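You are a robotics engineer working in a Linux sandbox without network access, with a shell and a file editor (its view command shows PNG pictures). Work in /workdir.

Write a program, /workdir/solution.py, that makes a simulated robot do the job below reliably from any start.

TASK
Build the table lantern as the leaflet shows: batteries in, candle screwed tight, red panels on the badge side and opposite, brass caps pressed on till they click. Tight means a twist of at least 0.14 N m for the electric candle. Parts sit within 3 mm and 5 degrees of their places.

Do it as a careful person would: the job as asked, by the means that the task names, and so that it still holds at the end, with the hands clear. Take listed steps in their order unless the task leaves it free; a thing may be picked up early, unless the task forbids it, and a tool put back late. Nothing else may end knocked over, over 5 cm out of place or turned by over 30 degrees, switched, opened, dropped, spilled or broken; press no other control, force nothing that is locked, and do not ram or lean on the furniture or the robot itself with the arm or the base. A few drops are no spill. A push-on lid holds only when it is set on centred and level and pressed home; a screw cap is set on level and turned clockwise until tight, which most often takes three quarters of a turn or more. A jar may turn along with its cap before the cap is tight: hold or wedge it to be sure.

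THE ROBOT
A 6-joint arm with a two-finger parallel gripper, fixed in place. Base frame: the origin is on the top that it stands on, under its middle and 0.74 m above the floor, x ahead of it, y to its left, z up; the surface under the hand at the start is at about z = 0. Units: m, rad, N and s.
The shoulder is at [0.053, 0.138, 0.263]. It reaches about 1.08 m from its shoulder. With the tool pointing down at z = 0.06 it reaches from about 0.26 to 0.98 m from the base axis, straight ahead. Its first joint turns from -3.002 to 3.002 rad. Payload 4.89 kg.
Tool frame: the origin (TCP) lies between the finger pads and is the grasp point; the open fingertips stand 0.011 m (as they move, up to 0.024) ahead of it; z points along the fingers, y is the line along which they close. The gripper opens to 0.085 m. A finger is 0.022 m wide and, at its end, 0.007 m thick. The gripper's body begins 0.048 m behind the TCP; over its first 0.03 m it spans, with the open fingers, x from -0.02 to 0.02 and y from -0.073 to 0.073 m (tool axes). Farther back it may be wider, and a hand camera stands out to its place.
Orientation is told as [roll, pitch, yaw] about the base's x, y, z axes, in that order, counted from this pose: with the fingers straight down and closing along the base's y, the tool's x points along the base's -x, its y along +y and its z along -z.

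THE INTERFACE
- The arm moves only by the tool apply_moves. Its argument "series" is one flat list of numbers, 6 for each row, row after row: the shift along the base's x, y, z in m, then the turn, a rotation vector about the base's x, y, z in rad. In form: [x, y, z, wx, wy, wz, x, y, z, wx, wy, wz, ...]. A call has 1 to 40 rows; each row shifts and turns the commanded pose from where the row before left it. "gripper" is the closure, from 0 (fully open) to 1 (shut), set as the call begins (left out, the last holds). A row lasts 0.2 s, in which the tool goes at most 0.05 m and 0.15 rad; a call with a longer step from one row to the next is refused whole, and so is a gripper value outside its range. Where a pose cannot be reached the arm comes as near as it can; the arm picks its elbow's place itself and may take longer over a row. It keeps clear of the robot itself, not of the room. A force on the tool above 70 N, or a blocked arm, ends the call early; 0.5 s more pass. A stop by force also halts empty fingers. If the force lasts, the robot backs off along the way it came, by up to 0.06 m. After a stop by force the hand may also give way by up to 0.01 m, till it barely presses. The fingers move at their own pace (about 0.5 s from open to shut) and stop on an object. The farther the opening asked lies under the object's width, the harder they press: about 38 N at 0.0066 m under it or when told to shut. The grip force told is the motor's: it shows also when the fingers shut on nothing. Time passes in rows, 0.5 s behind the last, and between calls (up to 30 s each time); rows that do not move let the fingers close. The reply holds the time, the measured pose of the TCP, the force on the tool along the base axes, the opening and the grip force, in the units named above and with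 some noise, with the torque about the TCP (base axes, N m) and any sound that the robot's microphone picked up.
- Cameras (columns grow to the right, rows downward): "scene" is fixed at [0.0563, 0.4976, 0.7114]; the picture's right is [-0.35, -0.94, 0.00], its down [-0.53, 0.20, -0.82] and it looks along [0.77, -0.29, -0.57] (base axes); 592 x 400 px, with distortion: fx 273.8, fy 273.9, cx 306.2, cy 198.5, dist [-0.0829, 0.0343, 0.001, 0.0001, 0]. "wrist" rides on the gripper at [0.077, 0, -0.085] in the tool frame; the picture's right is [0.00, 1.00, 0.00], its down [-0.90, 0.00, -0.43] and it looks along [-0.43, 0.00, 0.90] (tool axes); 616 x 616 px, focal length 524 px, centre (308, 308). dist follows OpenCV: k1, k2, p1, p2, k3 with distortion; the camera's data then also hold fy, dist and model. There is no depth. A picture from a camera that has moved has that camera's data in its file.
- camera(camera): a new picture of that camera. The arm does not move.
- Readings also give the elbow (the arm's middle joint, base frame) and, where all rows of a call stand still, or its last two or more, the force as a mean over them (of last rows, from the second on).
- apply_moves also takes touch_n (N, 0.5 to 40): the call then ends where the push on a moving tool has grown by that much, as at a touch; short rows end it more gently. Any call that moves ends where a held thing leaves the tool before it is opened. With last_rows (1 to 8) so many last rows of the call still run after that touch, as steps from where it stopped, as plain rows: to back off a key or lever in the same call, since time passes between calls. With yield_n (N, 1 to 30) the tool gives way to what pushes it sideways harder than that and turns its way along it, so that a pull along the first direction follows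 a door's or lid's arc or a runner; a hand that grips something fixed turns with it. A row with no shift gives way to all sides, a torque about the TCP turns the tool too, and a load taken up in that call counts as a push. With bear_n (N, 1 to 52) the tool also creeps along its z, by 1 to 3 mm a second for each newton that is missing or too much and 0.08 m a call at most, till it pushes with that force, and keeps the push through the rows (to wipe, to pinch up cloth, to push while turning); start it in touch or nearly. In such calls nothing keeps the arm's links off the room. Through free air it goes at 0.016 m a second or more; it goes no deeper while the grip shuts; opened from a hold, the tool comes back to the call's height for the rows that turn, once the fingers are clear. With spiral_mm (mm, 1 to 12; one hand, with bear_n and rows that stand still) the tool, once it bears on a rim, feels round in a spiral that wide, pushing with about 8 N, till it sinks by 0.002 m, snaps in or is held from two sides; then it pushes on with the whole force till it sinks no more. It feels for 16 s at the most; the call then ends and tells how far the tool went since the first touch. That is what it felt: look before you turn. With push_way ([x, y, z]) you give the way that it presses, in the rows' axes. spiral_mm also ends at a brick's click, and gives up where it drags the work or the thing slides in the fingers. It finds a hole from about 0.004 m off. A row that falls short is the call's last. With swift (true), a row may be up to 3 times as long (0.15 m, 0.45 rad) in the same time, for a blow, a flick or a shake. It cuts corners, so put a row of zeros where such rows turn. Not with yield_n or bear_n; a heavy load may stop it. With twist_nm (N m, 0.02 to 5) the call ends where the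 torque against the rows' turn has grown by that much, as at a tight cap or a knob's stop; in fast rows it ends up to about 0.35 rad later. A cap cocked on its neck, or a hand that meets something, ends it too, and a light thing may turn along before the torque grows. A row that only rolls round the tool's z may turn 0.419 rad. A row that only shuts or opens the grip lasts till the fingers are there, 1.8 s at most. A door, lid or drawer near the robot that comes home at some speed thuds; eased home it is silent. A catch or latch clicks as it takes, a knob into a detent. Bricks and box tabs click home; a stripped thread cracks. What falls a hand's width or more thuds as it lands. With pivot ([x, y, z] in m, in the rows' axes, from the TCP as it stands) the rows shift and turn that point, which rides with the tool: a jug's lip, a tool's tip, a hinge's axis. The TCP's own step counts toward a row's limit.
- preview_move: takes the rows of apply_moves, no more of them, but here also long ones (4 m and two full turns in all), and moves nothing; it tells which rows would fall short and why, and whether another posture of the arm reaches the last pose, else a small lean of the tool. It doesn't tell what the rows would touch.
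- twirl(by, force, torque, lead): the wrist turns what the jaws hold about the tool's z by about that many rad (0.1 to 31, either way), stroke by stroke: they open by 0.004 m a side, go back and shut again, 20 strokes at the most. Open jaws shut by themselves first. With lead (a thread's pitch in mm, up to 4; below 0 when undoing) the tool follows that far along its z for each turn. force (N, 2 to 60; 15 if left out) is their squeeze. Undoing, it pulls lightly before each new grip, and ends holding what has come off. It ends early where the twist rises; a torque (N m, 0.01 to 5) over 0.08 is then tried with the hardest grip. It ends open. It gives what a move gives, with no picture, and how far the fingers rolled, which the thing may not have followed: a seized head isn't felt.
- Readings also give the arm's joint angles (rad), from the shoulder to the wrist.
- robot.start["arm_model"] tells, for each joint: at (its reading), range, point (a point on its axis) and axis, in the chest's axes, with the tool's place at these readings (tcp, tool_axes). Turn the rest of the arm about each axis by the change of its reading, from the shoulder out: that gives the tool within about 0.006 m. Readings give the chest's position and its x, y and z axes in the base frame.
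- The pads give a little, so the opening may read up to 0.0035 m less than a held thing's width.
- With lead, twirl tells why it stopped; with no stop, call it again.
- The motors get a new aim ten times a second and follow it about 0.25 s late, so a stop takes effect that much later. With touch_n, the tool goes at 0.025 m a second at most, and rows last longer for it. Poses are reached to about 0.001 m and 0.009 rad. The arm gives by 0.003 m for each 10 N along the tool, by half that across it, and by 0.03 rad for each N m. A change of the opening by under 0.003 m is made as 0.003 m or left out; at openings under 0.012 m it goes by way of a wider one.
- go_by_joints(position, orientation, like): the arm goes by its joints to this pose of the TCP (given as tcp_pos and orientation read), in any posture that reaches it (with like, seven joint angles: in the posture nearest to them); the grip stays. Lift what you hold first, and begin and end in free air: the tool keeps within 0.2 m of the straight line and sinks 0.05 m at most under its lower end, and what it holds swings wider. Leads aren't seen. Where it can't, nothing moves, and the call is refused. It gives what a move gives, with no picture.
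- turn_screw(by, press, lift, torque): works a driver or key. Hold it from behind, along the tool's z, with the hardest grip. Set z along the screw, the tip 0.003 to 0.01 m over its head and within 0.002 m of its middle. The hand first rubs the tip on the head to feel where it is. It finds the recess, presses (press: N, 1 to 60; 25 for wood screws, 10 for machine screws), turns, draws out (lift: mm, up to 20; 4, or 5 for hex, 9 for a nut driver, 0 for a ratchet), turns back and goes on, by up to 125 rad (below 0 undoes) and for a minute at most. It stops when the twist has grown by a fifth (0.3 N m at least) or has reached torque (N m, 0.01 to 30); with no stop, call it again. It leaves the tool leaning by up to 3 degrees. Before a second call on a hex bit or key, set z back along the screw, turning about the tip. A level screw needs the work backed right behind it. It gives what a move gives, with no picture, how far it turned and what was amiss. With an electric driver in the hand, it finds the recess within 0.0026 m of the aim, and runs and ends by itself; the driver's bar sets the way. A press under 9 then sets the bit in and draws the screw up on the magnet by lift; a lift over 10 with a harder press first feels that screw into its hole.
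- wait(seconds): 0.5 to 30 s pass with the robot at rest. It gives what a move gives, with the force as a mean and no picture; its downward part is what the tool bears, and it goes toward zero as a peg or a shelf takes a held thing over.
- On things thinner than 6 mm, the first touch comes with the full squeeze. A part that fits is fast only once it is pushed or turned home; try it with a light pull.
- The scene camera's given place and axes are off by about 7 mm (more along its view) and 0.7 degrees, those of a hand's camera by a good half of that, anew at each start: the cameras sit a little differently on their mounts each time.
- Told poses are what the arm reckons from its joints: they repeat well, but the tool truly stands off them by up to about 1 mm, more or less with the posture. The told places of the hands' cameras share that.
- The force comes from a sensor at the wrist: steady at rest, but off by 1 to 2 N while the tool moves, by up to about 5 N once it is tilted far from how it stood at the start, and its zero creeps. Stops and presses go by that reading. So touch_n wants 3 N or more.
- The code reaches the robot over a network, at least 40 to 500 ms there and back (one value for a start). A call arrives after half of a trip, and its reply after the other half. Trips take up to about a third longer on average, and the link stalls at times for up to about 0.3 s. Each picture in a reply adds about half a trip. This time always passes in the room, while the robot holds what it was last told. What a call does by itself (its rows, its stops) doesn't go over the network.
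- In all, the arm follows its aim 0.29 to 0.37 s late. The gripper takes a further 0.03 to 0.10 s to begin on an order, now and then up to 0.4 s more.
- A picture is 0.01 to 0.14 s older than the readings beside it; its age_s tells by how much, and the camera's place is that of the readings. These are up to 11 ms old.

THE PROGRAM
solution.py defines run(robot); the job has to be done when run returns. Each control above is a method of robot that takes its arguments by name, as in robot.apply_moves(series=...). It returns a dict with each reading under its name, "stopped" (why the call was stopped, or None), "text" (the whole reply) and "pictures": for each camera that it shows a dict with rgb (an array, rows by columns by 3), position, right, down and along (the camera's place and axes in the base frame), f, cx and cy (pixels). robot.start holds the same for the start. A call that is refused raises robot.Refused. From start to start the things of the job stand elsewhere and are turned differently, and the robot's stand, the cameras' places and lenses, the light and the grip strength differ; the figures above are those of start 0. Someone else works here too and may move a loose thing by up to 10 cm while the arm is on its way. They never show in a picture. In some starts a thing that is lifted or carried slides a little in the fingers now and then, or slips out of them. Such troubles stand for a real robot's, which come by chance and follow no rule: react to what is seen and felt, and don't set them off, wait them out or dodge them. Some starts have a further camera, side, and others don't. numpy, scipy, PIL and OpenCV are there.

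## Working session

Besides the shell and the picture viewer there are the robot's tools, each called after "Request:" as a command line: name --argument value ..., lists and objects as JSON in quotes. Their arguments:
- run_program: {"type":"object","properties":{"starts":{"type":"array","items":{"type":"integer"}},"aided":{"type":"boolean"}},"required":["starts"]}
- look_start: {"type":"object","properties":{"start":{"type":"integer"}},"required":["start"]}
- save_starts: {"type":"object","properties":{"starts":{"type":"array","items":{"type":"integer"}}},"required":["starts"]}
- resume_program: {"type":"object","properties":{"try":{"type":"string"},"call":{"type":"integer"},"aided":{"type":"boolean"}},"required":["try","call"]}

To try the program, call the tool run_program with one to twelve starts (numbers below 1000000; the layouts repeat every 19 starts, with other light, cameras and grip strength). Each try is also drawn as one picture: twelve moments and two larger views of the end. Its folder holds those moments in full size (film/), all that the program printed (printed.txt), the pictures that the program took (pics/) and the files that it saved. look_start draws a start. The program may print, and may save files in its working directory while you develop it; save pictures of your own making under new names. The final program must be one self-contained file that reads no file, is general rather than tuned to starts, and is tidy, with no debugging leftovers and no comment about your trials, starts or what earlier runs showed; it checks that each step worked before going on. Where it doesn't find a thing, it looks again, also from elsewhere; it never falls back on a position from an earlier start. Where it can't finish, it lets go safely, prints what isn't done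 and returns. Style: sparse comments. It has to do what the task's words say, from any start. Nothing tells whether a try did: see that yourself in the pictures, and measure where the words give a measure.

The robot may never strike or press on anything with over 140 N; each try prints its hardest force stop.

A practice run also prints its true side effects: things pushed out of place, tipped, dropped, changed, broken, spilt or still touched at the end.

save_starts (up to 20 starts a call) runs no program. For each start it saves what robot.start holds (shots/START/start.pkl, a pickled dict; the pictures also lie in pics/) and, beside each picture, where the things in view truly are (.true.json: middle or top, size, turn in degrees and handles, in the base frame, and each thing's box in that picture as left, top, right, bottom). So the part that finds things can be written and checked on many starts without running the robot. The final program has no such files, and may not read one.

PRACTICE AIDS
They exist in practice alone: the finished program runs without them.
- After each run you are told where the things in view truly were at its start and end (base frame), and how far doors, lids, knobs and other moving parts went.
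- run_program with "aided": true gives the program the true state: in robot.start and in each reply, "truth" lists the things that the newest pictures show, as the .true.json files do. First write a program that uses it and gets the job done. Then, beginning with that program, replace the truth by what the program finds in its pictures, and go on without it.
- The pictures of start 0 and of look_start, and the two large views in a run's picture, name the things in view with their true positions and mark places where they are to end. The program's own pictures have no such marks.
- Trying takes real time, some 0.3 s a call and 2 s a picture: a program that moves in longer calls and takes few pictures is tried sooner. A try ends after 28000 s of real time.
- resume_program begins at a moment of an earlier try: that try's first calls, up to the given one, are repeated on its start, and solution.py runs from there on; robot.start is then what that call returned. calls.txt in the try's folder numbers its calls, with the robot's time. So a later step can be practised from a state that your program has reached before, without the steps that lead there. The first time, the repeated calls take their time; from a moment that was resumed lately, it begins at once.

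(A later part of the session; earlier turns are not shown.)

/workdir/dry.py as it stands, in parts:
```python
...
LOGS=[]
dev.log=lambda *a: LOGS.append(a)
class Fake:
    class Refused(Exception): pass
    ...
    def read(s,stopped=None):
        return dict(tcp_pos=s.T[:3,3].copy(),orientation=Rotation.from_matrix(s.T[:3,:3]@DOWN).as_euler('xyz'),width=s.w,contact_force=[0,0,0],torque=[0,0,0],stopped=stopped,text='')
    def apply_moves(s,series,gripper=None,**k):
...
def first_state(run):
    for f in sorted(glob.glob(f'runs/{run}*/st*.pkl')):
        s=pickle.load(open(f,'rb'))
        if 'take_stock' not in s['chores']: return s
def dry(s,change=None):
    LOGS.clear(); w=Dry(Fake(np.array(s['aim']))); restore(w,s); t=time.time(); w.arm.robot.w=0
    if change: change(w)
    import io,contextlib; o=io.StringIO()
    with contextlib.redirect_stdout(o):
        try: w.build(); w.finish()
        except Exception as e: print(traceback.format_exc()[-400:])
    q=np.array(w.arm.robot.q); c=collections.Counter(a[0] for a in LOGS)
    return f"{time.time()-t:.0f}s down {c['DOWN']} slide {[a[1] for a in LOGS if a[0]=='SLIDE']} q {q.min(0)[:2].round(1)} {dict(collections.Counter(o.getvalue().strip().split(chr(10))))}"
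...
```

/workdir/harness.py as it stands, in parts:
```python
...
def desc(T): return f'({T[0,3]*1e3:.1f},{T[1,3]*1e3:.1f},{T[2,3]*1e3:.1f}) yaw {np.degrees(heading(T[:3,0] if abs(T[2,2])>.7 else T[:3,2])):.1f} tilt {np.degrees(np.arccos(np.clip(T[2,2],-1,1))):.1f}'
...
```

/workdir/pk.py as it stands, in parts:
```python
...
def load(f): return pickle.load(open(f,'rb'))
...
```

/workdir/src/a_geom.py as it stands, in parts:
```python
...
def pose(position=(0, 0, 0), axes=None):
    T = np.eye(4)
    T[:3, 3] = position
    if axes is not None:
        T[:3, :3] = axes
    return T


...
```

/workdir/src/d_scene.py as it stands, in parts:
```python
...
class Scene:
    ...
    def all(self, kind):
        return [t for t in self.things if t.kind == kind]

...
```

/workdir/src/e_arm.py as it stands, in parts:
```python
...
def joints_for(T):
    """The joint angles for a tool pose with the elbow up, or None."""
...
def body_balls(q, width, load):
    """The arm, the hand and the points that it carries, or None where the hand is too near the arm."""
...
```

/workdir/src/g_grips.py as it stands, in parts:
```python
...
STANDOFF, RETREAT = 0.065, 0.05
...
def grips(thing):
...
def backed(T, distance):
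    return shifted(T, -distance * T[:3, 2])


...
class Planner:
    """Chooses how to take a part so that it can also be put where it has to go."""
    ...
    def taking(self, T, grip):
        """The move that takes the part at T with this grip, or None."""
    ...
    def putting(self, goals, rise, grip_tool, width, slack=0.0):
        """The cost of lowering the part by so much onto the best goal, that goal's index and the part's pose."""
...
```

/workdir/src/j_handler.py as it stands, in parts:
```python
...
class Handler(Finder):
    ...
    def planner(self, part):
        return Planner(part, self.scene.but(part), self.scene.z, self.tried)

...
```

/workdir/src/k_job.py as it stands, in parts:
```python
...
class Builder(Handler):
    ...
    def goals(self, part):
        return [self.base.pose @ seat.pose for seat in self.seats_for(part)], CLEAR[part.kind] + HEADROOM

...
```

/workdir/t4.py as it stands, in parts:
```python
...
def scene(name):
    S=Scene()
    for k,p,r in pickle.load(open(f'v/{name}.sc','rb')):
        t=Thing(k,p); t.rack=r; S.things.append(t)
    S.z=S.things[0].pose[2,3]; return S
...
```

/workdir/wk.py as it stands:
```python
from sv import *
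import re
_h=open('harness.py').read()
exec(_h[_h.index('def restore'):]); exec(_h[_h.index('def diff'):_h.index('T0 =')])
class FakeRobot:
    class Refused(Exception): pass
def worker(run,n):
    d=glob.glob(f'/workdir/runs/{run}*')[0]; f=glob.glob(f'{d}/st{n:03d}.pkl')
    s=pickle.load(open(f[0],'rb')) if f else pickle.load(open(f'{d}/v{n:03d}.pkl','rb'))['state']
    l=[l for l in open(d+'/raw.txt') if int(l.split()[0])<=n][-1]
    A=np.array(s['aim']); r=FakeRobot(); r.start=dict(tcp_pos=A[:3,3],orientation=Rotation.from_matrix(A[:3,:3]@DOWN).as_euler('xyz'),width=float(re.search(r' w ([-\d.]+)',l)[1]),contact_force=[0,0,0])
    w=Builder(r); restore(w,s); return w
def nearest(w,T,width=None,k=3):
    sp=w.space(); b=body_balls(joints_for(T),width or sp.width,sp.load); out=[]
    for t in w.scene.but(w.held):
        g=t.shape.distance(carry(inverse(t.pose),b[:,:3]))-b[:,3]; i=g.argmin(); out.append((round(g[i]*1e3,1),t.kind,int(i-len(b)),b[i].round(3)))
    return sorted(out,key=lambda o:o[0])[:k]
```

```bash
cd /workdir && cat src/g_grips.py src/i_finder.py
```

```text
# ---------------------------------------------------------------- choosing grips

ROUND = ("battery", "candle", "cap")
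WIDTHS = {"battery": 14, "candle": 48, "cap": 18, "post": 18, "panel": 5, "strip": 5, "frame": 14, "base": 39, "leaflet": 3}
STANDOFF, RETREAT = 0.065, 0.05


class Grip:
    """The tool's pose in a part's frame, with the fingertips so many mm past a point of the part."""

    def __init__(self, point, frame, tilt, width, depth, cost):
        axes = rot(frame) @ rot(EY * tilt) @ DOWN
        self.width, self.cost = width * MM, cost
        self.tool = pose(np.array(point) * MM + axes[:, 2] * (depth * MM - fingertip(self.width)), axes)


def both_ways(*values):
    return [s * v for v in values for s in (1, -1)]


def low_depth(tilt, radius):
    """How far slanted fingertips can go past the axis of a lying part before they meet the table."""
    return (radius - 1.3 - 11 * abs(np.cos(tilt))) / abs(np.sin(tilt))


def grips(thing):
    kind, width, none = thing.kind, WIDTHS[thing.kind], np.zeros(3)
    tilts, slants = [0] + both_ways(0.2, 0.4, 0.6, 0.85), both_ways(0.8, 1.0, 1.2, 1.4, PI / 2, 1.9, 2.3)
    quarters = np.arange(4)[:, None] * PI / 2 * EZ
    if kind == "battery" and thing.upright:
        found = [Grip(41 * EZ, none, t, width, 12 - 8 * abs(t), abs(t)) for t in tilts]
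    elif kind == "battery":
        found = [Grip(40 * EZ, none, t, width, low_depth(t, 7), abs(t - 0.9) / 2) for t in slants[2:]]
    elif kind == "candle" and thing.upright:
        found = [Grip(52 * EZ, none, t, width, 16, abs(t)) for t in tilts]
    elif kind == "candle":
        found = [Grip(44 * EZ, none, t, width, depth, abs(t - 0.7) / 3 + (14 - depth) / 20)
                 for t in both_ways(0.6) + slants for depth in (14, 4)]
    elif kind == "cap" and thing.upright:
        found = [Grip((2 + 11 * abs(np.sin(t))) * EZ, none, t, width, 0, abs(t)) for t in tilts]
    elif kind == "cap":
        found = [Grip((5.5 + 4.5 * abs(t) if abs(t) < 1.6 else 6) * EZ, none, t, width, low_depth(t, 9),
                      abs(abs(t) - 1.25) + 0.4 * (t < 0)) for t in slants]
    elif kind == "post" and thing.upright:
        found = [Grip(150 * EZ, q, t, width, 19, abs(t)) for q in quarters for t in tilts]
    elif kind == "post":
        found = [Grip(120 * EZ, q, t, width, low_depth(t, 9), abs(t - 0.9) / 2) for q in quarters for t in slants]
    elif kind == "base":
        found = [Grip(45 * EZ, k * PI / 4 * EZ, t, width, 7 - 10 * abs(t), abs(t)) for k in range(8) for t in tilts[:5]]
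    elif kind == "leaflet":
        found = [Grip((aside, 149, 264), rotvec(rot(-EX * PI / 6) @ rot(q)), t, width, 22, abs(t) + abs(aside) / 100)
                 for q in quarters[::2] for t in tilts[:5] for aside in (0, -60, 60)]
    else:
        height, depth = {"panel": (102, 10), "strip": (30, 8), "frame": (45, 14)}[kind]
        found = [Grip((aside, 0, height), q, t, width, depth, abs(t) + abs(aside) / 40)
                 for q in quarters[::2] for t in tilts for aside in (0, -18, 18)]
    return sorted(found, key=lambda grip: grip.cost)


def rough_grips(thing):
    """Grips askew on a lying cap, which are good enough to fetch it out of a corner."""
    if thing.kind != "cap" or thing.upright:
        return []
    found = [Grip(9 * EZ, EX * yaw, t, 8.9 + 12.2 * abs(np.sin(yaw)) + 8.9 * np.cos(yaw), low_depth(t, 9), 2 + abs(np.cos(t)))
             for yaw in [PI / 2] + both_ways(1.15, 0.75, 0.35) for t in both_ways(0.8, 1.0, 1.2, PI / 2, 1.9, 2.1, 2.3)]
    return sorted(found, key=lambda grip: grip.cost)


def likes(kind, T):
    """The poses in which a part looks and fits as in this one."""
    if kind in ROUND and abs(T[2, 2]) < 0.5:
        across = unit(np.cross(T[:3, 2], EZ))
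        T = pose(T[:3, 3], np.c_[np.cross(across, T[:3, 2]), across, T[:3, 2]])
        return [T @ turned(EZ, half + roll) for half in (0, PI) for roll in ((0, -0.3, 0.3) if kind == "candle" else (0,))]
    count = 24 if kind in ROUND else 1 if kind == "post" else 2
    return [T @ turned(EZ, 2 * PI * k / count) for k in range(count)]


def backed(T, distance):
    return shifted(T, -distance * T[:3, 2])


def awkwardness(space, T, *others):
    """Grows as the room between T and the other poses gets tight or the arm nears the ends of its reach."""
    gap = space.gap(T)
    for other in others:
        gap = min(gap, space.gap(T, other)) if gap > 0.0008 else gap
    if gap <= 0.0008:
        return np.inf
    q = joints_for(T)
    return 100 * max(0.006 - gap, 0) + np.maximum(0.25 - np.minimum(q - JOINT_LOW, JOINT_HIGH - q), 0).sum()


class Move:
    """A way to take a part: the grip, the part's pose as gripped and the opening to come with."""

    def __init__(self, cost, grip, start, opening):
        self.cost, self.grip, self.start, self.opening = cost, grip, start, opening


class Planner:
    """Chooses how to take a part so that it can also be put where it has to go."""

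    def __init__(self, part, others, floor, tried=()):
        self.part, self.others, self.floor, self.tried = part, others, floor, tried
        self.grips, self.rough = grips(part), rough_grips(part)

    def wariness(self, tool):
        """A cost on tool poses that were tried in vain more than once."""
        return max(sum(near(tool, T, 0.01, 0.3) for T in self.tried) - 1, 0)

    def taking(self, T, grip):
        """The move that takes the part at T with this grip, or None."""
        kind, best = self.part.kind, Move(np.inf, grip, T, OPEN)
        for spare in (0.016, 0.009):
            space = Space(self.others + [Thing(kind, T)], self.floor, grip.width + spare)
            for P in likes(kind, T) if kind in ROUND else [T]:
                tool = P @ grip.tool
                cost = grip.cost + awkwardness(space, tool, backed(tool, STANDOFF)) + abs(tool[2, 1]) + self.wariness(tool)
                if cost < best.cost and joints_for(shifted(tool, 0.032 * EZ)) is not None:
                    best = Move(cost, grip, P, space.width)
                if best.cost < grip.cost + 0.06:
                    return best
        return best if best.cost < np.inf else None

    def can_take(self, more_grips=()):
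        return any(self.taking(self.part.pose, grip) for grip in [*self.grips, *more_grips])

    def putting(self, goals, rise, grip_tool, width, slack=0.0):
        """The cost of lowering the part by so much onto the best goal, that goal's index and the part's pose."""
        space, best = Space(self.others, self.floor, width + 0.008, slack=slack), (np.inf, None, None)
        for k, goal in enumerate(goals):
            for P in likes(self.part.kind, goal):
                tool = P @ grip_tool
                cost = awkwardness(space, tool, shifted(tool, rise * EZ), backed(tool, RETREAT)) + self.wariness(tool)
                if cost < best[0]:
                    best = (cost, k, P)
                if cost < 0.01:
                    return best
        return best

    def move(self, T, goals, rise, known=None, more_grips=()):
        """The best move from T to any of the goals, or None."""
        best, least, known = None, np.inf, {} if known is None else known
        for grip in [*self.grips, *more_grips]:
            move = self.taking(T, grip) if grip.cost + known.get(grip, 0) < least else None
            if move and move.cost < least:
                if grip not in known:
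                    known[grip] = self.putting(goals, rise, grip.tool, grip.width)[0]
                move.cost += known[grip]
                if move.cost < least:
                    best, least = move, move.cost
        return best

    def free_spots(self):
        """Roomy spots on the part of the table that the things stand on, the best first."""
        corners = np.concatenate([carry(t.pose, t.shape.cloud) for t in self.others])[:, :2]
        hull = cv2.convexHull(corners.astype(np.float32))
        grid = np.mgrid[WORK_AREA[0][0]:WORK_AREA[1][0]:0.02, WORK_AREA[0][1]:WORK_AREA[1][1]:0.02].reshape(2, -1).T
        spots = np.array([(*p, self.floor) for p in grid if cv2.pointPolygonTest(hull, tuple(p), True) > 0.02])
        low, high = (np.min([t.shape.distance(carry(inverse(t.pose), spots + h * EZ)) for t in self.others], axis=0)
                     for h in (0.01, 0.2))
        merit = 2 * np.minimum(low, 0.07) + np.minimum(high, 0.18) - 0.3 * np.abs(np.hypot(*spots[:, :2].T) - 0.68)
        chosen = []
        for k in np.argsort(-merit):
            if low[k] > self.part.shape.radius + 0.012 and all(np.linalg.norm(spots[k] - s) > 0.09 for s in chosen):
                chosen.append(spots[k])
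        return chosen[:5]

    def laid_at(self, spot, rest):
        """The part's poses if it rested in this way at that spot."""
        middle = carry(rest, np.mean(self.part.shape.bounds, axis=0))
        return [level(*spot, yaw) @ pose(-middle * (1, 1, 0)) @ rest for yaw in np.arange(12) * PI / 6]

    def resting_places(self):
        return [T for spot in self.free_spots() for rest in RESTS[self.part.kind] for T in self.laid_at(spot, rest)]

    def detour(self, goals, rise, coming=()):
        """A place from which the part can go to a goal once the coming things stand, and the move to that place."""
        known, later = {}, Planner(self.part, [*self.others, *coming], self.floor)
        if self.part.racked or not self.can_take(self.rough):
            return None, None
        rest = min(RESTS[self.part.kind], key=lambda T: abs(T[2, 2] - self.part.pose[2, 2]))
        for spot in later.free_spots():
            onward = [later.move(T, goals, rise, known) for T in self.laid_at(spot, rest)]
            for second in sorted(filter(None, onward), key=lambda move: move.cost):
                first = self.move(self.part.pose, [second.start], 0.03, more_grips=self.rough)
                if first:
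                    return second.start, first
        return None, None

    def can_deliver(self, goals, rise):
        return bool(self.move(self.part.pose, goals, rise) or self.detour(goals, rise)[1])

    def slide(self, T):
        """The best move that slides the part over the table to this pose, or None."""
        best, least = None, np.inf
        for grip in self.grips:
            space, ends = Space(self.others, self.floor, grip.width + 0.024), (self.part.pose @ grip.tool, T @ grip.tool)
            stations = [backed(ends[0], STANDOFF), *ends, backed(ends[1], RETREAT)]
            if grip.cost < least and space.gap(*stations) > 0.004:
                own = [Space([Thing(self.part.kind, P)], self.floor, space.width).gap(*pair)
                       for P, pair in ((self.part.pose, stations[:2]), (T, stations[2:]))]
                cost = grip.cost + self.wariness(ends[0]) + 3 * max(-0.3 - joints_for(stations[0])[1], 0)
                if cost < least and min(own) > 0:
                    best, least = Move(cost, grip, self.part.pose, space.width), cost
        return best

    def leaflet_aside(self, leaflet, goals, rise):
        """The nearest place for the leaflet at which it no longer bars the way, or None."""
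        part, rest = self.part, [t for t in self.others if t is not leaflet]
        without = Planner(part, rest, self.floor)
        if not without.can_deliver(goals, rise):
            return None
        tools = [m.start @ m.grip.tool for m in (without.taking(part.pose, grip) for grip in self.grips + self.rough) if m][:12]
        steps = itertools.product(np.arange(-7, 8) * 0.03, np.arange(-5, 3) * 0.02, np.arange(-3, 4) * 0.13)
        for T in slides(leaflet, steps, rest + [part]):
            moved = [Thing("leaflet", T)]
            if (max(map(Space(moved, self.floor - 1).gap, tools)) > 0.015
                    and Planner(leaflet, rest + [part], self.floor).slide(T)
                    and Planner(part, rest + moved, self.floor).can_deliver(goals, rise)):
                return T
        return None


def slides(thing, steps, others):
    """The poses, the nearest first, that a thing can slide to by these shifts and turns in its own frame."""
    points = np.concatenate([carry(t.pose, t.shape.cloud) for t in others])

    def room(T):
        return thing.shape.distance(carry(inverse(T), points)).min()

    need = min(room(thing.pose) - 0.001, 0.008)
    for x, y, yaw in sorted(steps, key=lambda s: np.linalg.norm(np.multiply(s, (1, 1, 0.5 * thing.shape.radius)))):
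        T = thing.pose @ level(x, y, 0, yaw)
        if all(room(S) > need for S in between(thing.pose, T, 4)[::-1]):
            yield T


# ---------------------------------------------------------------- keeping track of things

class Finder(Worker):
    def __init__(self, robot):
        super().__init__(robot)
        self.base, self.base_moved, self.base_checked = None, False, False
        self.last_seen, self.surveys = {}, 0

    @property
    def seated(self):
        return [t for t in self.scene.things if t.seat]

    def free_seats(self, kind=None):
        taken = [t.seat for t in self.seated]
        return [seat for seat in SEATS if seat not in taken and kind in (None, seat.kind)]

    def fresh_survey(self):
        """Views of the whole table. A swing to the right brings the shoulder forward, so the leaflet is sought first."""
        offset = (0.0, 0.15, -0.15)[self.surveys % 3]
        self.surveys += 1
        views = self.survey(SURVEY_LEFT, offset)
        if not self.lens.cast.any():
            self.lens.cast = table_colour(views)
        if not self.scene.all("leaflet"):
            self.scene.find_leaflet(Plan(views, *WORK_AREA))
        return views + self.survey(SURVEY_RIGHT, offset)

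    def take_stock(self):
        views = self.fresh_survey()
        plan = Plan(views, *WORK_AREA)
        self.base = self.scene.find_base(plan)
        if self.base is None:
            raise Trouble("the lantern's base is not to be seen")
        self.find_large_things(plan)
        views += self.calibrate(views)
        plan = Plan(views, *WORK_AREA)
        self.find_large_things(plan)
        for kind in ("frame", "holder"):
            self.scene.add_found(kind, self.scene.find_flat(kind, plan), 1)
        for kind in ("candle", "battery", "cap"):
            self.follow_hints(kind, views)
        log('\n' + '\n'.join('  ' + t.kind + ' ' + desc(t.pose) for t in self.scene.things))  # DEV
        turned_right = facing_badge(self.base.pose, views, self.scene.but(self.base))
        if turned_right is None or not all(self.scene.all(kind) for kind in RACKS):
            raise Trouble("the badge or a rack is not to be seen")
        self.base.pose, self.base_moved = turned_right, False
        for part in self.scene.all("post") + self.scene.all("panel"):
            views += self.read_marks(part, views)

    def find_large_things(self, plan):
        scene = self.scene
        scene.things, scene.z = [self.base], self.base.pose[2, 3]
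        scene.find_leaflet(plan)
        for kind in RACKS:
            scene.find_rack(kind, plan)

    def calibrate(self, views):
        """Learns the table's height and colour and the camera's mounting from views round the base."""
        base, others, close = self.base, self.scene.but(self.base), []
        top = carry(base.pose, base.shape.edges[::8, 0])
        for _ in range(4):
            close.append(self.look(top, 0.27, close, [base]))
        for reach in (0.012, 0.003):
            base.pose = fit(base.shape, base.pose, views + close, (0.01, 0.01, 0.01, 0, 0, 0.1), others,
                            reach=reach, lens=self.lens).pose
        for view in close:
            self.see_lantern(view)
        base.pose[2, 3] = self.scene.z = self.feel_height() - 0.035
        for reach in (0.005, 0.002):
            base.pose = fit(base.shape, base.pose, views + close, (0.01, 0.01, 0, 0.002, 0.002, 0.1), others,
                            reach=reach, lens=self.lens).pose
        log('felt base', desc(base.pose), self.lens.error[:3, 3] * 1e3, rotvec(self.lens.error[:3, :3]) * 1e3)  # DEV
        base.pose = level(*base.pose[:3, 3], heading(base.pose[:3, 0]))
        turn = np.linspace(0, 4 * PI, 120)
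        ring = carry(base.pose, np.c_[np.cos(turn), np.sin(turn), 0 * turn] * np.linspace(0.12, 0.14, 120)[:, None])
        tints = tint_at(ring, views + close, self.scene.things)
        warmth = tints[:, 0] - tints[:, 2]
        self.lens.cast = self.lens.cast + np.median(tints[warmth < np.percentile(warmth, 60)], axis=0)
        return close

    def feel_height(self):
        """Touches the base's top with the shut fingers and returns its height."""
        self.open_to(0)
        spots = [carry(self.base.pose, (0.033 * a, 0.033 * b, 0.035)) for a, b in CORNERS]
        poses = [pose(spot + (fingertip(0) + 0.012) * EZ, rot(EZ * yaw) @ DOWN)
                 for spot in spots for yaw in np.arange(8) * PI / 4]
        above = max(poses, key=self.space(self.base).gap)
        self.go(shifted(above, 0.04 * EZ))
        self.see_lantern(self.snap())
        touched = self.arm.through((above, 0.005), (shifted(above, -0.025 * EZ), 0.001), touch_n=4)
        height = self.arm.tool[2, 3] - fingertip(0)
        self.arm.fly(straight(self.arm.aim, shifted(above, 0.05 * EZ)))
        if not touched or abs(height - spots[0][2]) > 0.008:
            raise Trouble("the base is not where it was seen")
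        return height

    def follow_hints(self, kind, views):
        """Adds the round things that these views hint at and that close looks from two sides bear out."""
        scene, visited, added = self.scene, [], []
        for hint in scene.find_round(kind, views):
            guess, close = Thing(kind, hint.pose), []
            if len(scene.all(kind)) == NEEDED[kind] or hint.score < CHANCE or len(visited) > 7:
                break
            if scene.room_for(guess) and all(np.linalg.norm(guess.centre - spot) > 0.04 for spot in visited):
                visited.append(guess.centre)
                with contextlib.suppress(Blocked):
                    for _ in range(2):
                        close.append(self.look(carry(guess.pose, guess.shape.cloud), 0.25, close))
                fits = [f for f in scene.find_round(kind, close) if near(f.pose, hint.pose, 0.1, 4)] + [hint]
                added += scene.add_found(kind, fits, NEEDED[kind])
                log('  hint', kind, desc(hint.pose), hint.score, '->', fits[0].score, [desc(t.pose) for t in added[-1:]])  # DEV
        return added

    def read_marks(self, part, views):
        """Reads a panel's colour or where a post's grooves lie. Returns the closer views that this took."""
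        closer = []
        while len(closer) < 6:
            if part.kind == "panel":
                reading = part.red = is_red(part.pose, views + closer, self.scene.things)
            else:
                reading = facing_grooves(part.pose, views + closer, self.scene.but(part), both=len(closer) < 3)
                part.pose = part.pose if reading is None else reading
            if reading is not None:
                log('  marks', part.kind, len(closer))  # DEV
                return closer
            closer.append(self.look(part.centre[None] + 0.03 * EZ, 0.3, closer, [part]))
        self.forget(part)
        raise Trouble(f"the sides of a {part.kind} are not to be seen")

    def lantern_shape(self):
        back = inverse(self.base.pose)
        return Assembly([(t.shape, back @ t.pose) for t in [self.base] + self.seated])

    def move_lantern(self, T):
        change = level(*T[:2, 3], self.scene.z, heading(T[:3, 0])) @ inverse(self.base.pose)
        for thing in [self.base] + self.seated:
            thing.pose = change @ thing.pose

    def see_lantern(self, view):
        """The base's pose as this view shows it. A poor view will do only after a check from elsewhere."""
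        found = fit(self.lantern_shape(), self.base.pose, [view], (0.002, 0.002, 0.0002, 0, 0, 0.01),
                    self.scene.but(self.base, *self.seated), reach=0.003)
        log('  lantern', diff(inverse(self.base.pose) @ found.pose), found.score, found.count)  # DEV
        if found.support > 1.5:
            return found.pose
        if self.base_checked:
            return self.base.pose
        self.base_moved = True
        raise Trouble("the lantern does not show where it was")

    def find_lantern(self):
        base, views = self.base, []
        shape, others = self.lantern_shape(), self.scene.but(base, self.held, *self.seated)
        for _ in range(4):
            views.append(self.look(base.pose[None, :3, 3] + 0.1 * EZ, 0.38, views, [base] + self.seated))
            plan, fits = Plan(views, base.pose[:2, 3] - 0.3, base.pose[:2, 3] + 0.3), []
            for T in plan.matches(shape, level(0, 0, self.scene.z), PI / 2, 4) + [base.pose]:
                nearest = min((T @ turned(EZ, k * PI / 2) for k in range(4)), key=lambda P: apart(P, base.pose)[1])
                badged = facing_badge(nearest, views, others)
                fits.append(fit(shape, nearest if badged is None else badged, views, ON_TABLE, others, reach=0.006))
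            best = max(fits, key=lambda f: f.score * (f.count > 100))
            log('find lantern', desc(best.pose), best.score, best.count)  # DEV
            if best.score > 0.42 and len(views) > 1:
                self.move_lantern(best.pose)
                self.base_moved, self.base_checked = False, True
                return
        raise Trouble("the lantern is not to be seen")

    def forget(self, thing):
        self.last_seen[thing.kind] = np.r_[thing.centre[:2], self.scene.z]
        self.scene.things.remove(thing)

    def find_leaflet(self):
        views = self.fresh_survey()
        self.scene.things = self.scene.but(*self.scene.all("leaflet"))
        self.scene.find_leaflet(Plan(views, *WORK_AREA))

    def restock(self, kind):
        """Looks for a missing thing: round the spot where it was last, then all over the table."""
        spot, views = self.last_seen.pop(kind, None), []
        if kind == "leaflet":
            return self.find_leaflet()
        if spot is not None:
            around = spot + 0.06 * np.array([(a, b, 0.2) for a, b in CORNERS + ((0, 0),)])
            for _ in range(4):
                views.append(self.look(around, 0.3 + 1.2 * SHAPES[kind].radius, views))
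                if len(views) > 1 and self.search(kind, views):
                    return
        if not self.search(kind, views + self.fresh_survey()):
            raise Trouble(f"a {kind} is not to be found")

    def search(self, kind, views):
        """Adds missing things of this kind that show in their rack, in a seat or on the table."""
        scene, wanted, added = self.scene, NEEDED[kind], []
        fits = [(fit_racked(part, views, scene.things), None) for part in scene.empty_slots(kind)]
        for seat in self.free_seats(kind):
            fits.append((fit(SHAPES[kind], self.base.pose @ seat.pose, views, (0.0005, 0.0005, 0.002, 0, 0, 0),
                             scene.things, reach=0.003), seat))
        log('  slots', [(round(f.score, 2), f.count) for f, _ in fits])  # DEV
        for found, seat in sorted(fits, key=lambda pair: -pair[0].score):
            if found.score > 0.55 and found.count > 40 and len(scene.all(kind)) < wanted:
                added.append(Thing(kind, self.base.pose @ seat.pose if seat else found.pose))
                added[-1].seat = seat
                scene.things.append(added[-1])
        if kind in ROUND:
            added += self.follow_hints(kind, views)
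        else:
            added += scene.add_found(kind, scene.find_flat(kind, Plan(views, *WORK_AREA)), wanted)
        log('search', kind, [desc(t.pose) for t in added])  # DEV
        for part in added:
            if kind in ("post", "panel") and not part.seat:
                self.read_marks(part, views)
        return added

    def confirm(self, part, view):
        """Corrects the pose of a part that is about to be taken."""
        before, rest = part.pose, Scene(self.scene.but(part), self.scene.z)
        if part.racked:
            found = fit(part.shape, before, [view], (0.001, 0.001, 0.0003, 0.01, 0.003, 0.01), rest.things, before, 0.002)
        else:
            turn = 0 if part.kind in ROUND and part.upright else 0.1
            found = fit(part.shape, before, [view], (0.004, 0.004, 0, 0, 0, turn), rest.things)
        log('  confirm', diff(inverse(before) @ found.pose), found.score, found.count)  # DEV
        for rival in rest.find_round(part.kind, [view]) if part.kind in ROUND else ():
            other = Thing(part.kind, rival.pose)
            if rival.score > found.score + 0.1 and np.linalg.norm(other.centre - part.centre) < 0.04 and rest.room_for(other):
                log('  rival', desc(rival.pose), rival.score)  # DEV
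                found = rival
        if found.score < 0.45:
            self.forget(part)
            raise Trouble(f"the {part.kind} is not where it was")
        part.pose = found.pose
        if not near(before, part.pose, 0.007, 0.3):
            raise Trouble(f"the {part.kind} has shifted")
```

```bash
cd /workdir && python3 - <<'E'
s=open('dry.py').read()
s=s.replace("dev.log=lambda *a: LOGS.append(a)","dev.log=lambda *a: LOGS.append(a)\ndev.diff=diff; dev.save=lambda w:0")
s=s.replace("stopped=stopped,text='')","stopped=stopped,text='',grasp_force=0)")
s=s.replace("print(traceback.format_exc()[-400:])","print(' '.join(traceback.format_exc().split(chr(10))[-5:])[-300:])")
open('dry.py','w').write(s)
E
cat dev.py sv.py ed.py lg.sh raw.sh; time python3 dry.py 025_start38
```

```text
import glob,pickle,time,sys
for _f in sorted(glob.glob('/workdir/src/[a-y]_*.py')): exec(compile(open(_f).read(),_f,'exec'))
from mont import mont
log=print
np.set_printoptions(suppress=True,linewidth=160,precision=4)
def loadv(f,lens):
    d=pickle.load(open(f,'rb')); v=View(d,lens,pose(d['tcp'],d['R']),d.get('width',0.085)); v.truth=d.get('truth'); return v
def desc(T): return f'({T[0,3]*1e3:.1f},{T[1,3]*1e3:.1f},{T[2,3]*1e3:.1f}) yaw {np.degrees(heading(T[:3,0] if abs(T[2,2])>.7 else T[:3,2])):.1f} tilt {np.degrees(np.arccos(np.clip(T[2,2],-1,1))):.1f}'
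def draw(v,things,sc=1,gam=0.7,others=()):
    im=cv2.resize((255*(v.rgb[...,::-1]/255)**gam).astype(np.uint8),None,fx=sc,fy=sc,interpolation=cv2.INTER_CUBIC if sc>=1 else cv2.INTER_AREA)
    v=v.without_load()
    for t in things:
        _,px,_=visible_edges(t.shape,t.pose,v,[o for o in list(things)+list(others) if o is not t])
        for u in np.round((px+.5)*sc-.5).astype(int): im[u[1],u[0]]=(0,255,0)
    return im
"""sv.py run call[:x0,y0,size] ... [-o overlay]"""
from dev import *
def loadview(run,n,lens=None):
    d=pickle.load(open(glob.glob(f'/workdir/runs/{run}*/v{int(n):03d}.pkl')[0],'rb')); s=d['state']
    if lens is None: lens=Lens(); lens.error=np.array(s['err']); lens.cast=np.array(s['cast'],np.float32)
    T=d['told']; v=View(dict(rgb=cv2.imdecode(d['jpg'],1),position=T[:3,3],right=T[:3,0],down=T[:3,1],along=T[:3,2],f=d['f'],cx=d['mid'][0]+.5,cy=d['mid'][1]+.5),lens,d['tool'],d['width'])
    v.things=[]; v.truth=d['truth']; v.state=s
    for k,x in enumerate(s['things']):
        t=Thing(x['kind'],None); t.__dict__.update({a:np.array(b) if isinstance(b,list) else b for a,b in x.items()}); v.things.append(t)
        if k==s['held']: t.pose=v.tool@np.array(s['hold']); v.held=t; v.load=[copy.copy(t)]
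    return v
if __name__=='__main__':
    a=[x for x in sys.argv[2:] if x[0]!='-']; ims=[]; run=sys.argv[1]
    S=616 if len(a)<=2 else 420 if len(a)<=6 else 320
    for x in a:
        if '/' in x: run,x=x.split('/')
        n,_,c=x.partition(':'); v=loadview(run,n)
        x0,y0,sz=map(int,c.split(',')) if c else (0,0,616); sc=S/sz
        im=draw(v,v.things if '-o' in sys.argv else [],sc)[int(y0*sc):int(y0*sc)+S,int(x0*sc):int(x0*sc)+S]
        im=cv2.resize(im,(S,S)); cv2.putText(im,n,(4,16),0,.6,(0,255,255),2); ims.append(im)
    mont(ims,'v/a.png',min(len(ims),2 if len(a)==4 else 3 if len(a)<=6 else 4),1)
def edit(f,*pairs):
    f='/workdir/'+f; s=open(f).read()
    for a,b in pairs:
        assert s.count(a)==1,(f,a,s.count(a))
        s=s.replace(a,b)
    open(f,'w').write(s)
def swap(f,start,end,new):
    f='/workdir/'+f; s=open(f).read(); a=s.index(start); b=s.index(end,a+1) if end else len(s)
    open(f,'w').write(s[:a]+new+s[b:])
#!/bin/bash
# lg.sh run [grep]
cat runs/$1*/log.txt | grep -vE "^  [a-z]" | sed -E 's/^\[([0-9]+) [0-9]+s\] */\1 /; s/ +/ /g; s/\[ /[/g; s/ \]/]/g; s/mm r/r/g; s/-0([,)])/0\1/g; s/np.float64//g' | grep -E "${2:-.}"
#!/bin/bash
# raw.sh run from to
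awk -v a=$2 -v b=$3 '$1>=a && $1<=b' runs/$1*/raw.txt | sed -E "s/joints allow a turn about the tool's z of: \[[^]]*\]//; s/ +/ /g; s/\[ /[/g; s/the force on the tool changed by as much as was asked; the commanded pose now lies on the row's line, as far along as the tool got/TOUCH/g; s/, /,/g; s/ None \|/|/; s/0\. 0\. 0\. *\]/]/; s/^([0-9]+) apply/\1/" | awk -F'|' '{ if (length($2)>12 && index($1, substr($2,3,30))>0) print $1; else print $0 }'
Still running in the background as job /tmp/bash_jobs.1000/a7107d0a6a61 (pid 11286).
```

```bash
cd /workdir && cat > t22.py <<'E'
import signal,sys,traceback
def h(*a):
    traceback.print_stack(a[1],limit=14); sys.stdout.flush(); import os; os._exit(0)
signal.signal(signal.SIGALRM,h); signal.alarm(30)
sys.argv=['dry.py','025_start38']; exec(open('dry.py').read())
E
python3 t22.py 2>&1 | grep File | cut -c1-150; ./lg.sh 025_start38 "TAKE|PUT|SLIDE|SETB|END" | cut -c1-140 | sed -n 1,40p
```

```text
  File "/workdir/t22.py", line 5, in <module>
  File "<string>", line 58, in <module>
  File "<string>", line 51, in dry
  File "/workdir/src/k_job.py", line 117, in build
  File "/workdir/src/k_job.py", line 99, in attempt
  File "/workdir/src/k_job.py", line 93, in step
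  File "/workdir/src/k_job.py", line 49, in fetch
  File "/workdir/src/g_grips.py", line 222, in leaflet_aside
  File "/workdir/src/g_grips.py", line 203, in slide
  File "/workdir/src/e_arm.py", line 139, in gap
  File "/workdir/src/e_arm.py", line 123, in gaps
  File "/workdir/src/e_arm.py", line 82, in body_balls
  File "/workdir/src/e_arm.py", line 46, in skeleton
  File "/workdir/src/a_geom.py", line 23, in rot
34 TAKE cap (450.2,172.8,9.0) yaw -88.8 tilt 90.0 2.5 [0.08 0.46 2.39 2.85 1.57 -2.27]
39 SETBACK the fingers missed the cap
43 TAKE cap (450.4,174.6,9.0) yaw -90.5 tilt 90.0 2.72 [-0.09 0.47 2.26 2.46 1.32 -2.43]
48 SETBACK the fingers missed the cap
52 TAKE cap (450.3,174.5,9.0) yaw -90.5 tilt 90.0 2.73 [-0.09 0.47 2.26 2.46 1.32 0.71]
62 TAKE battery (580.3,-55.5,0.0) yaw 0.0 tilt 0.0 0 [-0.37 0.51 2.1 2.61 1.57 -0.37]
68 PUT 1 [-0.12 0.38 2.18 2.55 1.57 -0.9]
88 TAKE battery (490.5,205.7,0.0) yaw -0.0 tilt 0.0 0.0529 [0.16 0.45 2.23 2.68 1.57 0.16]
94 PUT 0 [-0.15 0.35 2.23 2.58 1.57 2.21]
117 TAKE candle (643.0,8.1,24.0) yaw -6.5 tilt 90.0 0.505 [-0.19 1.08 1. 1.31 1.62 -0.05]
123 PUT 2 [-0.56 0.45 2.46 2.87 0.77 -1.62]
150 TAKE post (712.7,372.6,5.1) yaw -45.1 tilt 0.1 0.000472 [0.34 0.75 1.28 2.03 1.57 -0.44]
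156 PUT 4 [-0.12 0.35 1.91 2.26 1.57 2.24]
163 TAKE post (674.3,333.9,5.2) yaw 45.2 tilt 0.1 0.00114 [0.31 0.63 1.49 2.12 1.57 2.66]
169 PUT 5 [0.04 0.22 2.09 2.31 1.57 -0.75]
176 TAKE post (635.2,295.1,4.9) yaw 135.3 tilt 0.0 0.000237 [0.27 0.53 1.67 2.19 1.57 2.62]
182 PUT 3 [-0.31 0.18 2.15 2.33 1.57 -2.67]
190 TAKE post (596.1,256.2,4.9) yaw 45.3 tilt 0.1 0.000475 [0.22 0.43 1.83 2.25 1.57 -2.14]
196 PUT 6 [-0.17 0. 2.35 2.35 1.57 -0.96]
203 TAKE panel (377.2,-19.4,4.0) yaw 135.0 tilt 2.6 0.167 [-0.44 -0.05 2.59 2.53 1.61 0.34]
209 PUT 8 [-0.05 0.32 2.02 2.33 1.57 0.74]
216 TAKE panel (338.2,-58.6,4.0) yaw 135.0 tilt 2.7 0.368 [-0.77 -0.11 2.59 2.28 1.52 0.01]
222 PUT 7 [-0.3 0.25 2.17 2.52 1.39 2.06]
229 TAKE panel (299.0,-97.8,4.0) yaw 135.0 tilt 2.4 0.41 [-0.96 -0.18 2.64 2.26 1.56 -0.18]
235 PUT 10 [-0.17 0.11 2.39 2.67 1.69 -2.55]
242 TAKE panel (260.2,-136.4,3.9) yaw 135.0 tilt 2.6 0.438 [-1.16 -0.22 2.66 2.25 1.6 -0.38]
248 PUT 9 [0.03 0.23 2.11 2.19 1.71 -0.75]
255 TAKE strip (494.0,-136.0,3.8) yaw 135.0 tilt 0.4 0.00781 [-0.61 0.42 2.3 2.73 1.56 0.18]
261 PUT 12 [-0.05 0.25 1.98 2.22 1.57 0.73]
268 TAKE strip (455.3,-174.7,3.7) yaw 135.0 tilt 0.9 0.0159 [-0.74 0.39 2.37 2.76 1.55 0.04]
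274 PUT 11 [-0.21 0.22 2.02 2.24 1.57 2.14]
281 TAKE strip (415.1,-214.9,4.0) yaw 135.1 tilt 2.0 0.0353 [-0.85 0.38 2.4 2.78 1.61 -0.06]
287 PUT 13 [-0.05 0.07 2.19 2.26 1.58 -0.84]
294 TAKE strip (378.1,-251.8,4.1) yaw 135.1 tilt 2.4 0.0423 [-1.04 0.36 2.44 2.78 1.53 -0.25]
300 PUT 14 [-0.24 0.04 2.23 2.27 1.57 -2.61]
307 TAKE frame (852.3,231.8,0.0) yaw 33.4 tilt 0.0 0 [0.12 1.04 1.01 2.05 1.57 -0.46]
313 PUT 15 [-0.13 0.07 2.05 2.12 1.57 -0.92]
320 TAKE cap (683.3,535.3,9.0) yaw -5.4 tilt 90.0 0.814 [0.54 1.09 0.99 2.08 1.57 -2.51]
326 PUT 16 [-0.76 0.68 1.71 0.81 0.77 -0.01]
343 TAKE cap (733.1,299.6,9.0) yaw -95.1 tilt 90.0 0.814 [0.22 0.89 1.43 2.31 1.57 -1.26]
```

```bash
cd /workdir && cat > t22.py <<'E'
from dry import *
class Stop(BaseException): pass
W=[]
def la(s,*a): raise Stop
Planner.leaflet_aside=la
try: dry(first_state('025_start38'),W.append)
except Stop: pass
w=W[0]
for t in w.scene.things: print(t.kind,desc(t.pose),bool(t.seat),t.red)
for p in w.scene.all('panel'):
    if p.seat: continue
    pl=w.planner(p); print(desc(p.pose))
    for g in pl.grips[:16]:
        T=p.pose@g.tool; m=pl.taking(p.pose,g); q=joints_for(T); q2=joints_for(backed(T,STANDOFF))
        print(round(g.cost,2),m and round(m.cost,2),round(pl.putting(*w.goals(p),g.tool,g.width)[0],2), q if q is None else q.round(2), q is not None and body_balls(q,.02,np.zeros((0,3))) is not None and nearest(w,T,.02,2)[1][:3], q2 is not None and  body_balls(q2,.02,np.zeros((0,3))) is not None and nearest(w,backed(T,STANDOFF),.02,1)[0][:3])
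E
timeout 200 python3 t22.py
```

```text
base (538.1,70.7,0.0) yaw 45.0 tilt 0.0 False False
leaflet (473.6,236.1,0.0) yaw 64.1 tilt 0.0 False False
post rack (654.7,314.4,0.0) yaw 45.0 tilt 0.0 False False
post (456.0,70.7,14.0) yaw -45.0 tilt 0.0 True False
post (538.1,-11.3,14.0) yaw 45.0 tilt 0.0 True False
post (538.1,152.7,14.0) yaw -135.0 tilt 0.0 True False
post (620.1,70.7,14.0) yaw 135.0 tilt 0.0 True False
panel rack (318.6,-77.9,0.0) yaw 45.0 tilt 0.0 False False
panel (260.2,-136.4,3.9) yaw 135.0 tilt 2.6 False True
panel (299.0,-97.8,4.0) yaw 135.0 tilt 2.4 False False
panel (579.1,29.7,35.0) yaw 45.0 tilt 0.0 True True
panel (579.1,111.7,35.0) yaw 135.0 tilt 0.0 True False
strip rack (435.5,-194.4,0.0) yaw 45.0 tilt 0.0 False False
strip (378.1,-251.8,4.1) yaw 135.1 tilt 2.4 False False
strip (415.1,-214.9,4.0) yaw 135.1 tilt 2.0 False False
strip (455.3,-174.7,3.7) yaw 135.0 tilt 0.9 False False
strip (494.0,-136.0,3.8) yaw 135.0 tilt 0.4 False False
frame (852.3,231.8,0.0) yaw 33.4 tilt 0.0 False False
holder (771.5,77.6,0.0) yaw 45.0 tilt 0.0 False False
candle (538.1,70.7,42.0) yaw 90.0 tilt 0.0 True False
battery (544.0,76.6,35.0) yaw 45.0 tilt 0.0 True False
battery (532.2,64.8,35.0) yaw 45.0 tilt 0.0 True False
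cap (733.1,299.6,9.0) yaw -95.1 tilt 90.0 False False
cap (683.3,535.3,9.0) yaw -5.4 tilt 90.0 False False
cap (704.8,161.0,9.0) yaw 60.0 tilt 90.0 False False
cap (656.2,430.7,0.0) yaw 0.0 tilt 0.0 False False
(260.2,-136.4,3.9) yaw 135.0 tilt 2.6
0.0 None 0.0 None False (np.float64(5.3), 'leaflet', -13)
0.0 None 0.0 None False (np.float64(5.3), 'leaflet', -13)
0.2 None 0.0 None False False
0.2 None 0.0 [-1.16 -0.22  2.66  2.25  1.6   2.76] (np.float64(7.5), 'panel', -226) (np.float64(-2.7), 'leaflet', -13)
0.2 None 0.0 [-1.16 -0.22  2.66  2.25  1.6  -0.38] (np.float64(7.5), 'panel', -140) (np.float64(-2.7), 'leaflet', -13)
0.2 None 0.0 None False False
0.4 None 0.39 None False False
0.4 None 0.39 [-1.1  -0.06  2.53  2.08  1.65  2.83] (np.float64(7.5), 'panel', -202) (np.float64(-5.5), 'leaflet', -13)
0.4 None 0.39 [-1.1  -0.06  2.53  2.08  1.65 -0.31] (np.float64(7.5), 'panel', -111) (np.float64(-5.5), 'leaflet', -13)
0.4 None 0.39 None False False
0.45 None 0.0 None False (np.float64(2.2), 'leaflet', -13)
0.45 None 0.0 None False (np.float64(9.2), 'leaflet', -48)
0.45 None 0.0 None False (np.float64(2.2), 'leaflet', -13)
0.45 None 0.0 None False (np.float64(9.2), 'leaflet', -48)
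0.6 None inf None False False
0.6 None inf [-1.06  0.1   2.4   1.91  1.69  2.89] (np.float64(7.5), 'panel', -206) (np.float64(-6.4), 'leaflet', -13)
(299.0,-97.8,4.0) yaw 135.0 tilt 2.4
0.0 None 0.0 None False (np.float64(-6.5), 'leaflet', -13)
0.0 None 0.0 None False (np.float64(-6.5), 'leaflet', -13)
0.2 None 0.0 None False False
0.2 None 0.0 [-0.96 -0.18  2.64  2.26  1.56  2.96] (np.float64(7.5), 'panel', -202) (np.float64(-6.0), 'leaflet', -13)
0.2 None 0.0 [-0.96 -0.18  2.64  2.26  1.56 -0.18] (np.float64(7.5), 'panel', -111) (np.float64(-6.0), 'leaflet', -13)
0.2 None 0.0 None False False
0.4 None 0.39 None False False
0.4 None 0.39 None False False
0.4 None 0.39 [-0.93 -0.03  2.5   2.07  1.59 -0.15] (np.float64(7.5), 'panel', -138) (np.float64(-5.1), 'leaflet', -13)
0.4 None 0.39 None False False
0.45 None 0.0 None False (np.float64(-6.5), 'leaflet', -13)
0.45 None 0.0 None False (np.float64(-6.5), 'leaflet', -13)
0.45 None 0.0 None False (np.float64(-6.5), 'leaflet', -13)
0.45 None 0.0 None False (np.float64(-6.5), 'leaflet', -13)
0.6 None inf None False False
0.6 None inf None False False
```

```bash
cd /workdir && grep -c "leant" runs/02[4-7]*/raw.txt; grep -n "leaflet" src/b_parts.py src/d_scene.py; grep -n -A12 "def leaflet" src/b_parts.py; ls runs/025_start38* | head -20; python3 - <<'E'
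import pickle,glob
for f in sorted(glob.glob('/workdir/runs/025_start38*/v*.pkl'))[::6]:
    tr=pickle.load(open(f,'rb'))['truth']
    if not tr: continue
    tr=tr['things'] if isinstance(tr,dict) else tr
    print(f[-8:],[ {k:t[k] for k in t if k!='box'} for t in tr if 'leaf' in t['name']])
E
```

```text
runs/024_start20/raw.txt:0
runs/024_start21/raw.txt:0
runs/024_start23/raw.txt:0
runs/025_start38/raw.txt:1
runs/025_start39/raw.txt:5
runs/025_start40/raw.txt:3
runs/025_start42/raw.txt:3
runs/025_start43/raw.txt:0
runs/025_start44/raw.txt:0
runs/025_start45/raw.txt:0
runs/025_start46/raw.txt:7
runs/026_start47/raw.txt:2
runs/026_start48/raw.txt:3
runs/026_start49/raw.txt:0
runs/026_start50/raw.txt:3
runs/026_start51/raw.txt:0
runs/026_start52/raw.txt:0
runs/026_start53/raw.txt:0
runs/026_start54/raw.txt:0
runs/026_start55/raw.txt:0
runs/026_start56/raw.txt:0
runs/026_start57/raw.txt:1
runs/027_start22/raw.txt:0
src/b_parts.py:61:def leaflet_shape():
src/b_parts.py:77:    "cap": cap_shape(), "battery": battery_shape(), "leaflet": leaflet_shape(),
src/d_scene.py:106:    def find_leaflet(self, plan):
src/d_scene.py:107:        """Adds the leaflet if it shows."""
src/d_scene.py:108:        shape, fits = SHAPES["leaflet"], []
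src/d_scene.py:113:        log('leaflet', [(desc(f.pose), round(f.score, 2), f.count) for f in sorted(fits, key=lambda f: -f.score)[:3]])  # DEV
src/d_scene.py:116:            self.things.append(Thing("leaflet", level(*T[:2, 3], self.z, heading(T[:3, 0]))))
61:def leaflet_shape():
62-    """The sheet leans back from its lower edge on the x axis toward +y."""
63-    low, high = np.array([0, 0, 5]), np.array([0, 149, 264])
64-    s = Shape(8, berth=4).patch((low + high) / 2, 210 * EX, (high - low) / 2)
65-    s.line(high - 210 * EX, high + 210 * EX, EZ)
66-    for t in np.arange(1, 11) / 10:
67-        s.solid((-209, 149 * t + 1, 0), (209, 175 if t < 0.15 else 153, 4 + 259 * t))
68-    return s
69-
70-
71-def slab(length, width, height, spacing=4.0, foot=True):
72-    return Shape(spacing, least=9 if foot else 2).block((-length / 2, -width / 2, 0), (length / 2, width / 2, height), foot)
73-
calls.txt
film
film.png
log.txt
pics
printed.txt
raw.txt
solution.py
st034.pkl
st039.pkl
st043.pkl
st048.pkl
st052.pkl
st062.pkl
st068.pkl
st083.pkl
st088.pkl
st094.pkl
st112.pkl
st117.pkl
```

```bash
cd /workdir && cat src/b_parts.py
```

```text
CORNERS = ((-1, -1), (1, -1), (1, 1), (-1, 1))


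def base_shape():
    s = Shape(3.5).patch((0, 0, 35), 75 * EX, 75 * EY).solid((-75, -75, 0), (75, 75, 35))
    s.solid((-78, -78, 0), (78, 78, 10)).circle((0, 0, 55), 19.65).drum(35, 55, 19.5)
    for a, b in CORNERS:
        s.patch((58 * a, 58 * b, 35), 6.05 * EX, 6.05 * EY)
    for a in (-1, 1):
        s.patch((8.35 * a, 0, 55), 7.27 * EX, 7.27 * EY)
    return s


def frame_shape():
    s = Shape().solid((-48, -7, 39), (48, 7, 51)).patch((0, 0, 12), 73 * EX, 73 * EY)
    s.solid((-47, -6, 0), (47, 6, 12))
    for a in (-1, 1):
        s.patch((0, 26.5 * a, 12), 47 * EX, 20.5 * EY).solid((42 * a - 5, -6, 12), (42 * a + 5, 6, 40))
        s.solid((60 * a - 13, -73, 0), (60 * a + 13, 73, 12)).solid((-73, 60 * a - 13, 0), (73, 60 * a + 13, 12))
    for a, b in CORNERS:
        s.circle((58 * a, 58 * b, 12), 4.5)
    return s


def post_shape():
    """The grooves open toward +x and +y."""
    s = Shape(2.5).lathe([(171, 3.9), (191.8, 3.9), (194, 1.9)]).circle((0, 0, 194), 1.9)
    s.drum(171, 191.8, 3.9).drum(171, 194, 1.9).block((-5.8, -5.8, 0), (5.8, 5.8, 21))
    g = 2.75
    section = [(-9, -9), (9, -9), (9, -g), (4, -g), (4, g), (9, g), (9, 9), (g, 9), (g, 4), (-g, 4), (-g, 9), (-9, 9)]
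    for k, corner in enumerate(section):
        s.line((*section[k - 1], 171), (*corner, 171), EZ)
    s.spacing = 7
    for a, b in CORNERS:
        s.line((9 * a, 9 * b, 21), (9 * a, 9 * b, 171), a * EX, b * EY)
    for a in (-g, g):
        s.line((9, a, 21), (9, a, 171), EX).line((a, 9, 21), (a, 9, 171), EY)
    return s.solid((-9, -9, 21), (9, 9, 171))


def candle_shape():
    s = Shape(3).lathe([(0, 24), (68.5, 24)]).lathe([(70, 3), (78, 5.6), (94.5, 0.7)])
    s.circle((0, 0, 0), 24, -1, True).circle((0, 0, 0), 20, -1).circle((0, 0, 70), 23, 1, True)
    return s.drum(0, 68.5, 24).drum(0, 70, 22.5).drum(70, 86, 3).drum(70, 95, 0.6)


def cap_shape():
    dome = [(12.2 + 8.9 * np.sin(a), 8.9 * np.cos(a)) for a in np.linspace(0, 1.55, 12)]
    s = Shape(1.5).lathe([(0, 8.9)] + dome).circle((0, 0, 0), 8.9, -1, True).circle((0, 0, 0), 4, -1)
    return s.circle((0, 0, 12), 8.9, 0, True).drum(0, 13, 8.9).drum(0, 18, 6.5).drum(0, 20.7, 2.5)


def battery_shape():
    s = Shape(1.6).lathe([(0, 6.95), (48.6, 6.85)]).circle((0, 0, 0), 6.9, -1, True).circle((0, 0, 34.8), 6.85, 0, True)
    s.circle((0, 0, 48.9), 6.55, 1, True).circle((0, 0, 50.1), 2.4, 1, True)
    return s.drum(0, 48.9, 6.85).drum(0, 50.3, 2.5)


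def leaflet_shape():
    """The sheet leans back from its lower edge on the x axis toward +y."""
    low, high = np.array([0, 0, 5]), np.array([0, 149, 264])
    s = Shape(8, berth=4).patch((low + high) / 2, 210 * EX, (high - low) / 2)
    s.line(high - 210 * EX, high + 210 * EX, EZ)
    for t in np.arange(1, 11) / 10:
        s.solid((-209, 149 * t + 1, 0), (209, 175 if t < 0.15 else 153, 4 + 259 * t))
    return s


def slab(length, width, height, spacing=4.0, foot=True):
    return Shape(spacing, least=9 if foot else 2).block((-length / 2, -width / 2, 0), (length / 2, width / 2, height), foot)


SHAPES = {
    "base": base_shape(), "frame": frame_shape(), "post": post_shape(), "candle": candle_shape(),
    "cap": cap_shape(), "battery": battery_shape(), "leaflet": leaflet_shape(),
    "panel": slab(107, 5, 112), "strip": slab(107, 5, 37, 3),
    "post rack": slab(210, 40, 26, 5, False), "panel rack": slab(210, 128, 18, 5, False),
    "strip rack": slab(210, 128, 14, 5, False), "holder": slab(80, 32, 16, 4, False),
}
FRAME_HANDLE = Shape(2).block((-47.4, -6.4, 39.6), (47.4, 6.4, 50.4))


class Assembly(Shape):
    """Shapes at their seats, as one."""

    def __init__(self, members):
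        super().__init__()
        self.members = [(shape, seat, inverse(seat)) for shape, seat in members]
        self.bounds = members[0][0].bounds

    def outline(self, eye):
        parts = []
        for shape, seat, back in self.members:
            points, tangents, facing = shape.outline(carry(back, eye))
            parts.append((carry(seat, points), tangents @ seat[:3, :3].T, facing))
        return [np.concatenate(p) for p in zip(*parts)]

    def hides(self, eye, points, grow):
        return np.any([shape.hides(carry(back, eye), carry(back, points), grow) for shape, _, back in self.members], 0)


class Thing:
    def __init__(self, kind, place):
        self.kind, self.shape, self.pose = kind, SHAPES[kind], place
        self.seat = None
        self.red = self.secured = False

    @property
    def racked(self):
        return self.kind in ("post", "panel", "strip") and self.upright

    @property
    def centre(self):
        return carry(self.pose, np.mean(self.shape.bounds, axis=0))

    @property
    def upright(self):
        return self.pose[2, 2] > 0.9


def fingertip(width):
    """How far the fingertips stand ahead of the TCP at this opening."""
    return np.sqrt(0.057 ** 2 - (width / 2 - 0.0061) ** 2) - 0.0327


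@functools.cache
def hand_shape(width):
    """What the fingers hide from the camera at an opening given in mm."""
    s, tip = Shape(), fingertip(width * MM) / MM
    for side in (-1, 1):
        for x, inner, outer, back, front in ((11, 1, 7, 38, 0), (12, 3, 14, 45, 7), (19, 1, 32, 90, 40)):
            y = sorted((side * (width / 2 + inner), side * (width / 2 + outer)))
            s.solid((-x, y[0], tip - back), (x, y[1], tip - front))
    return s
```

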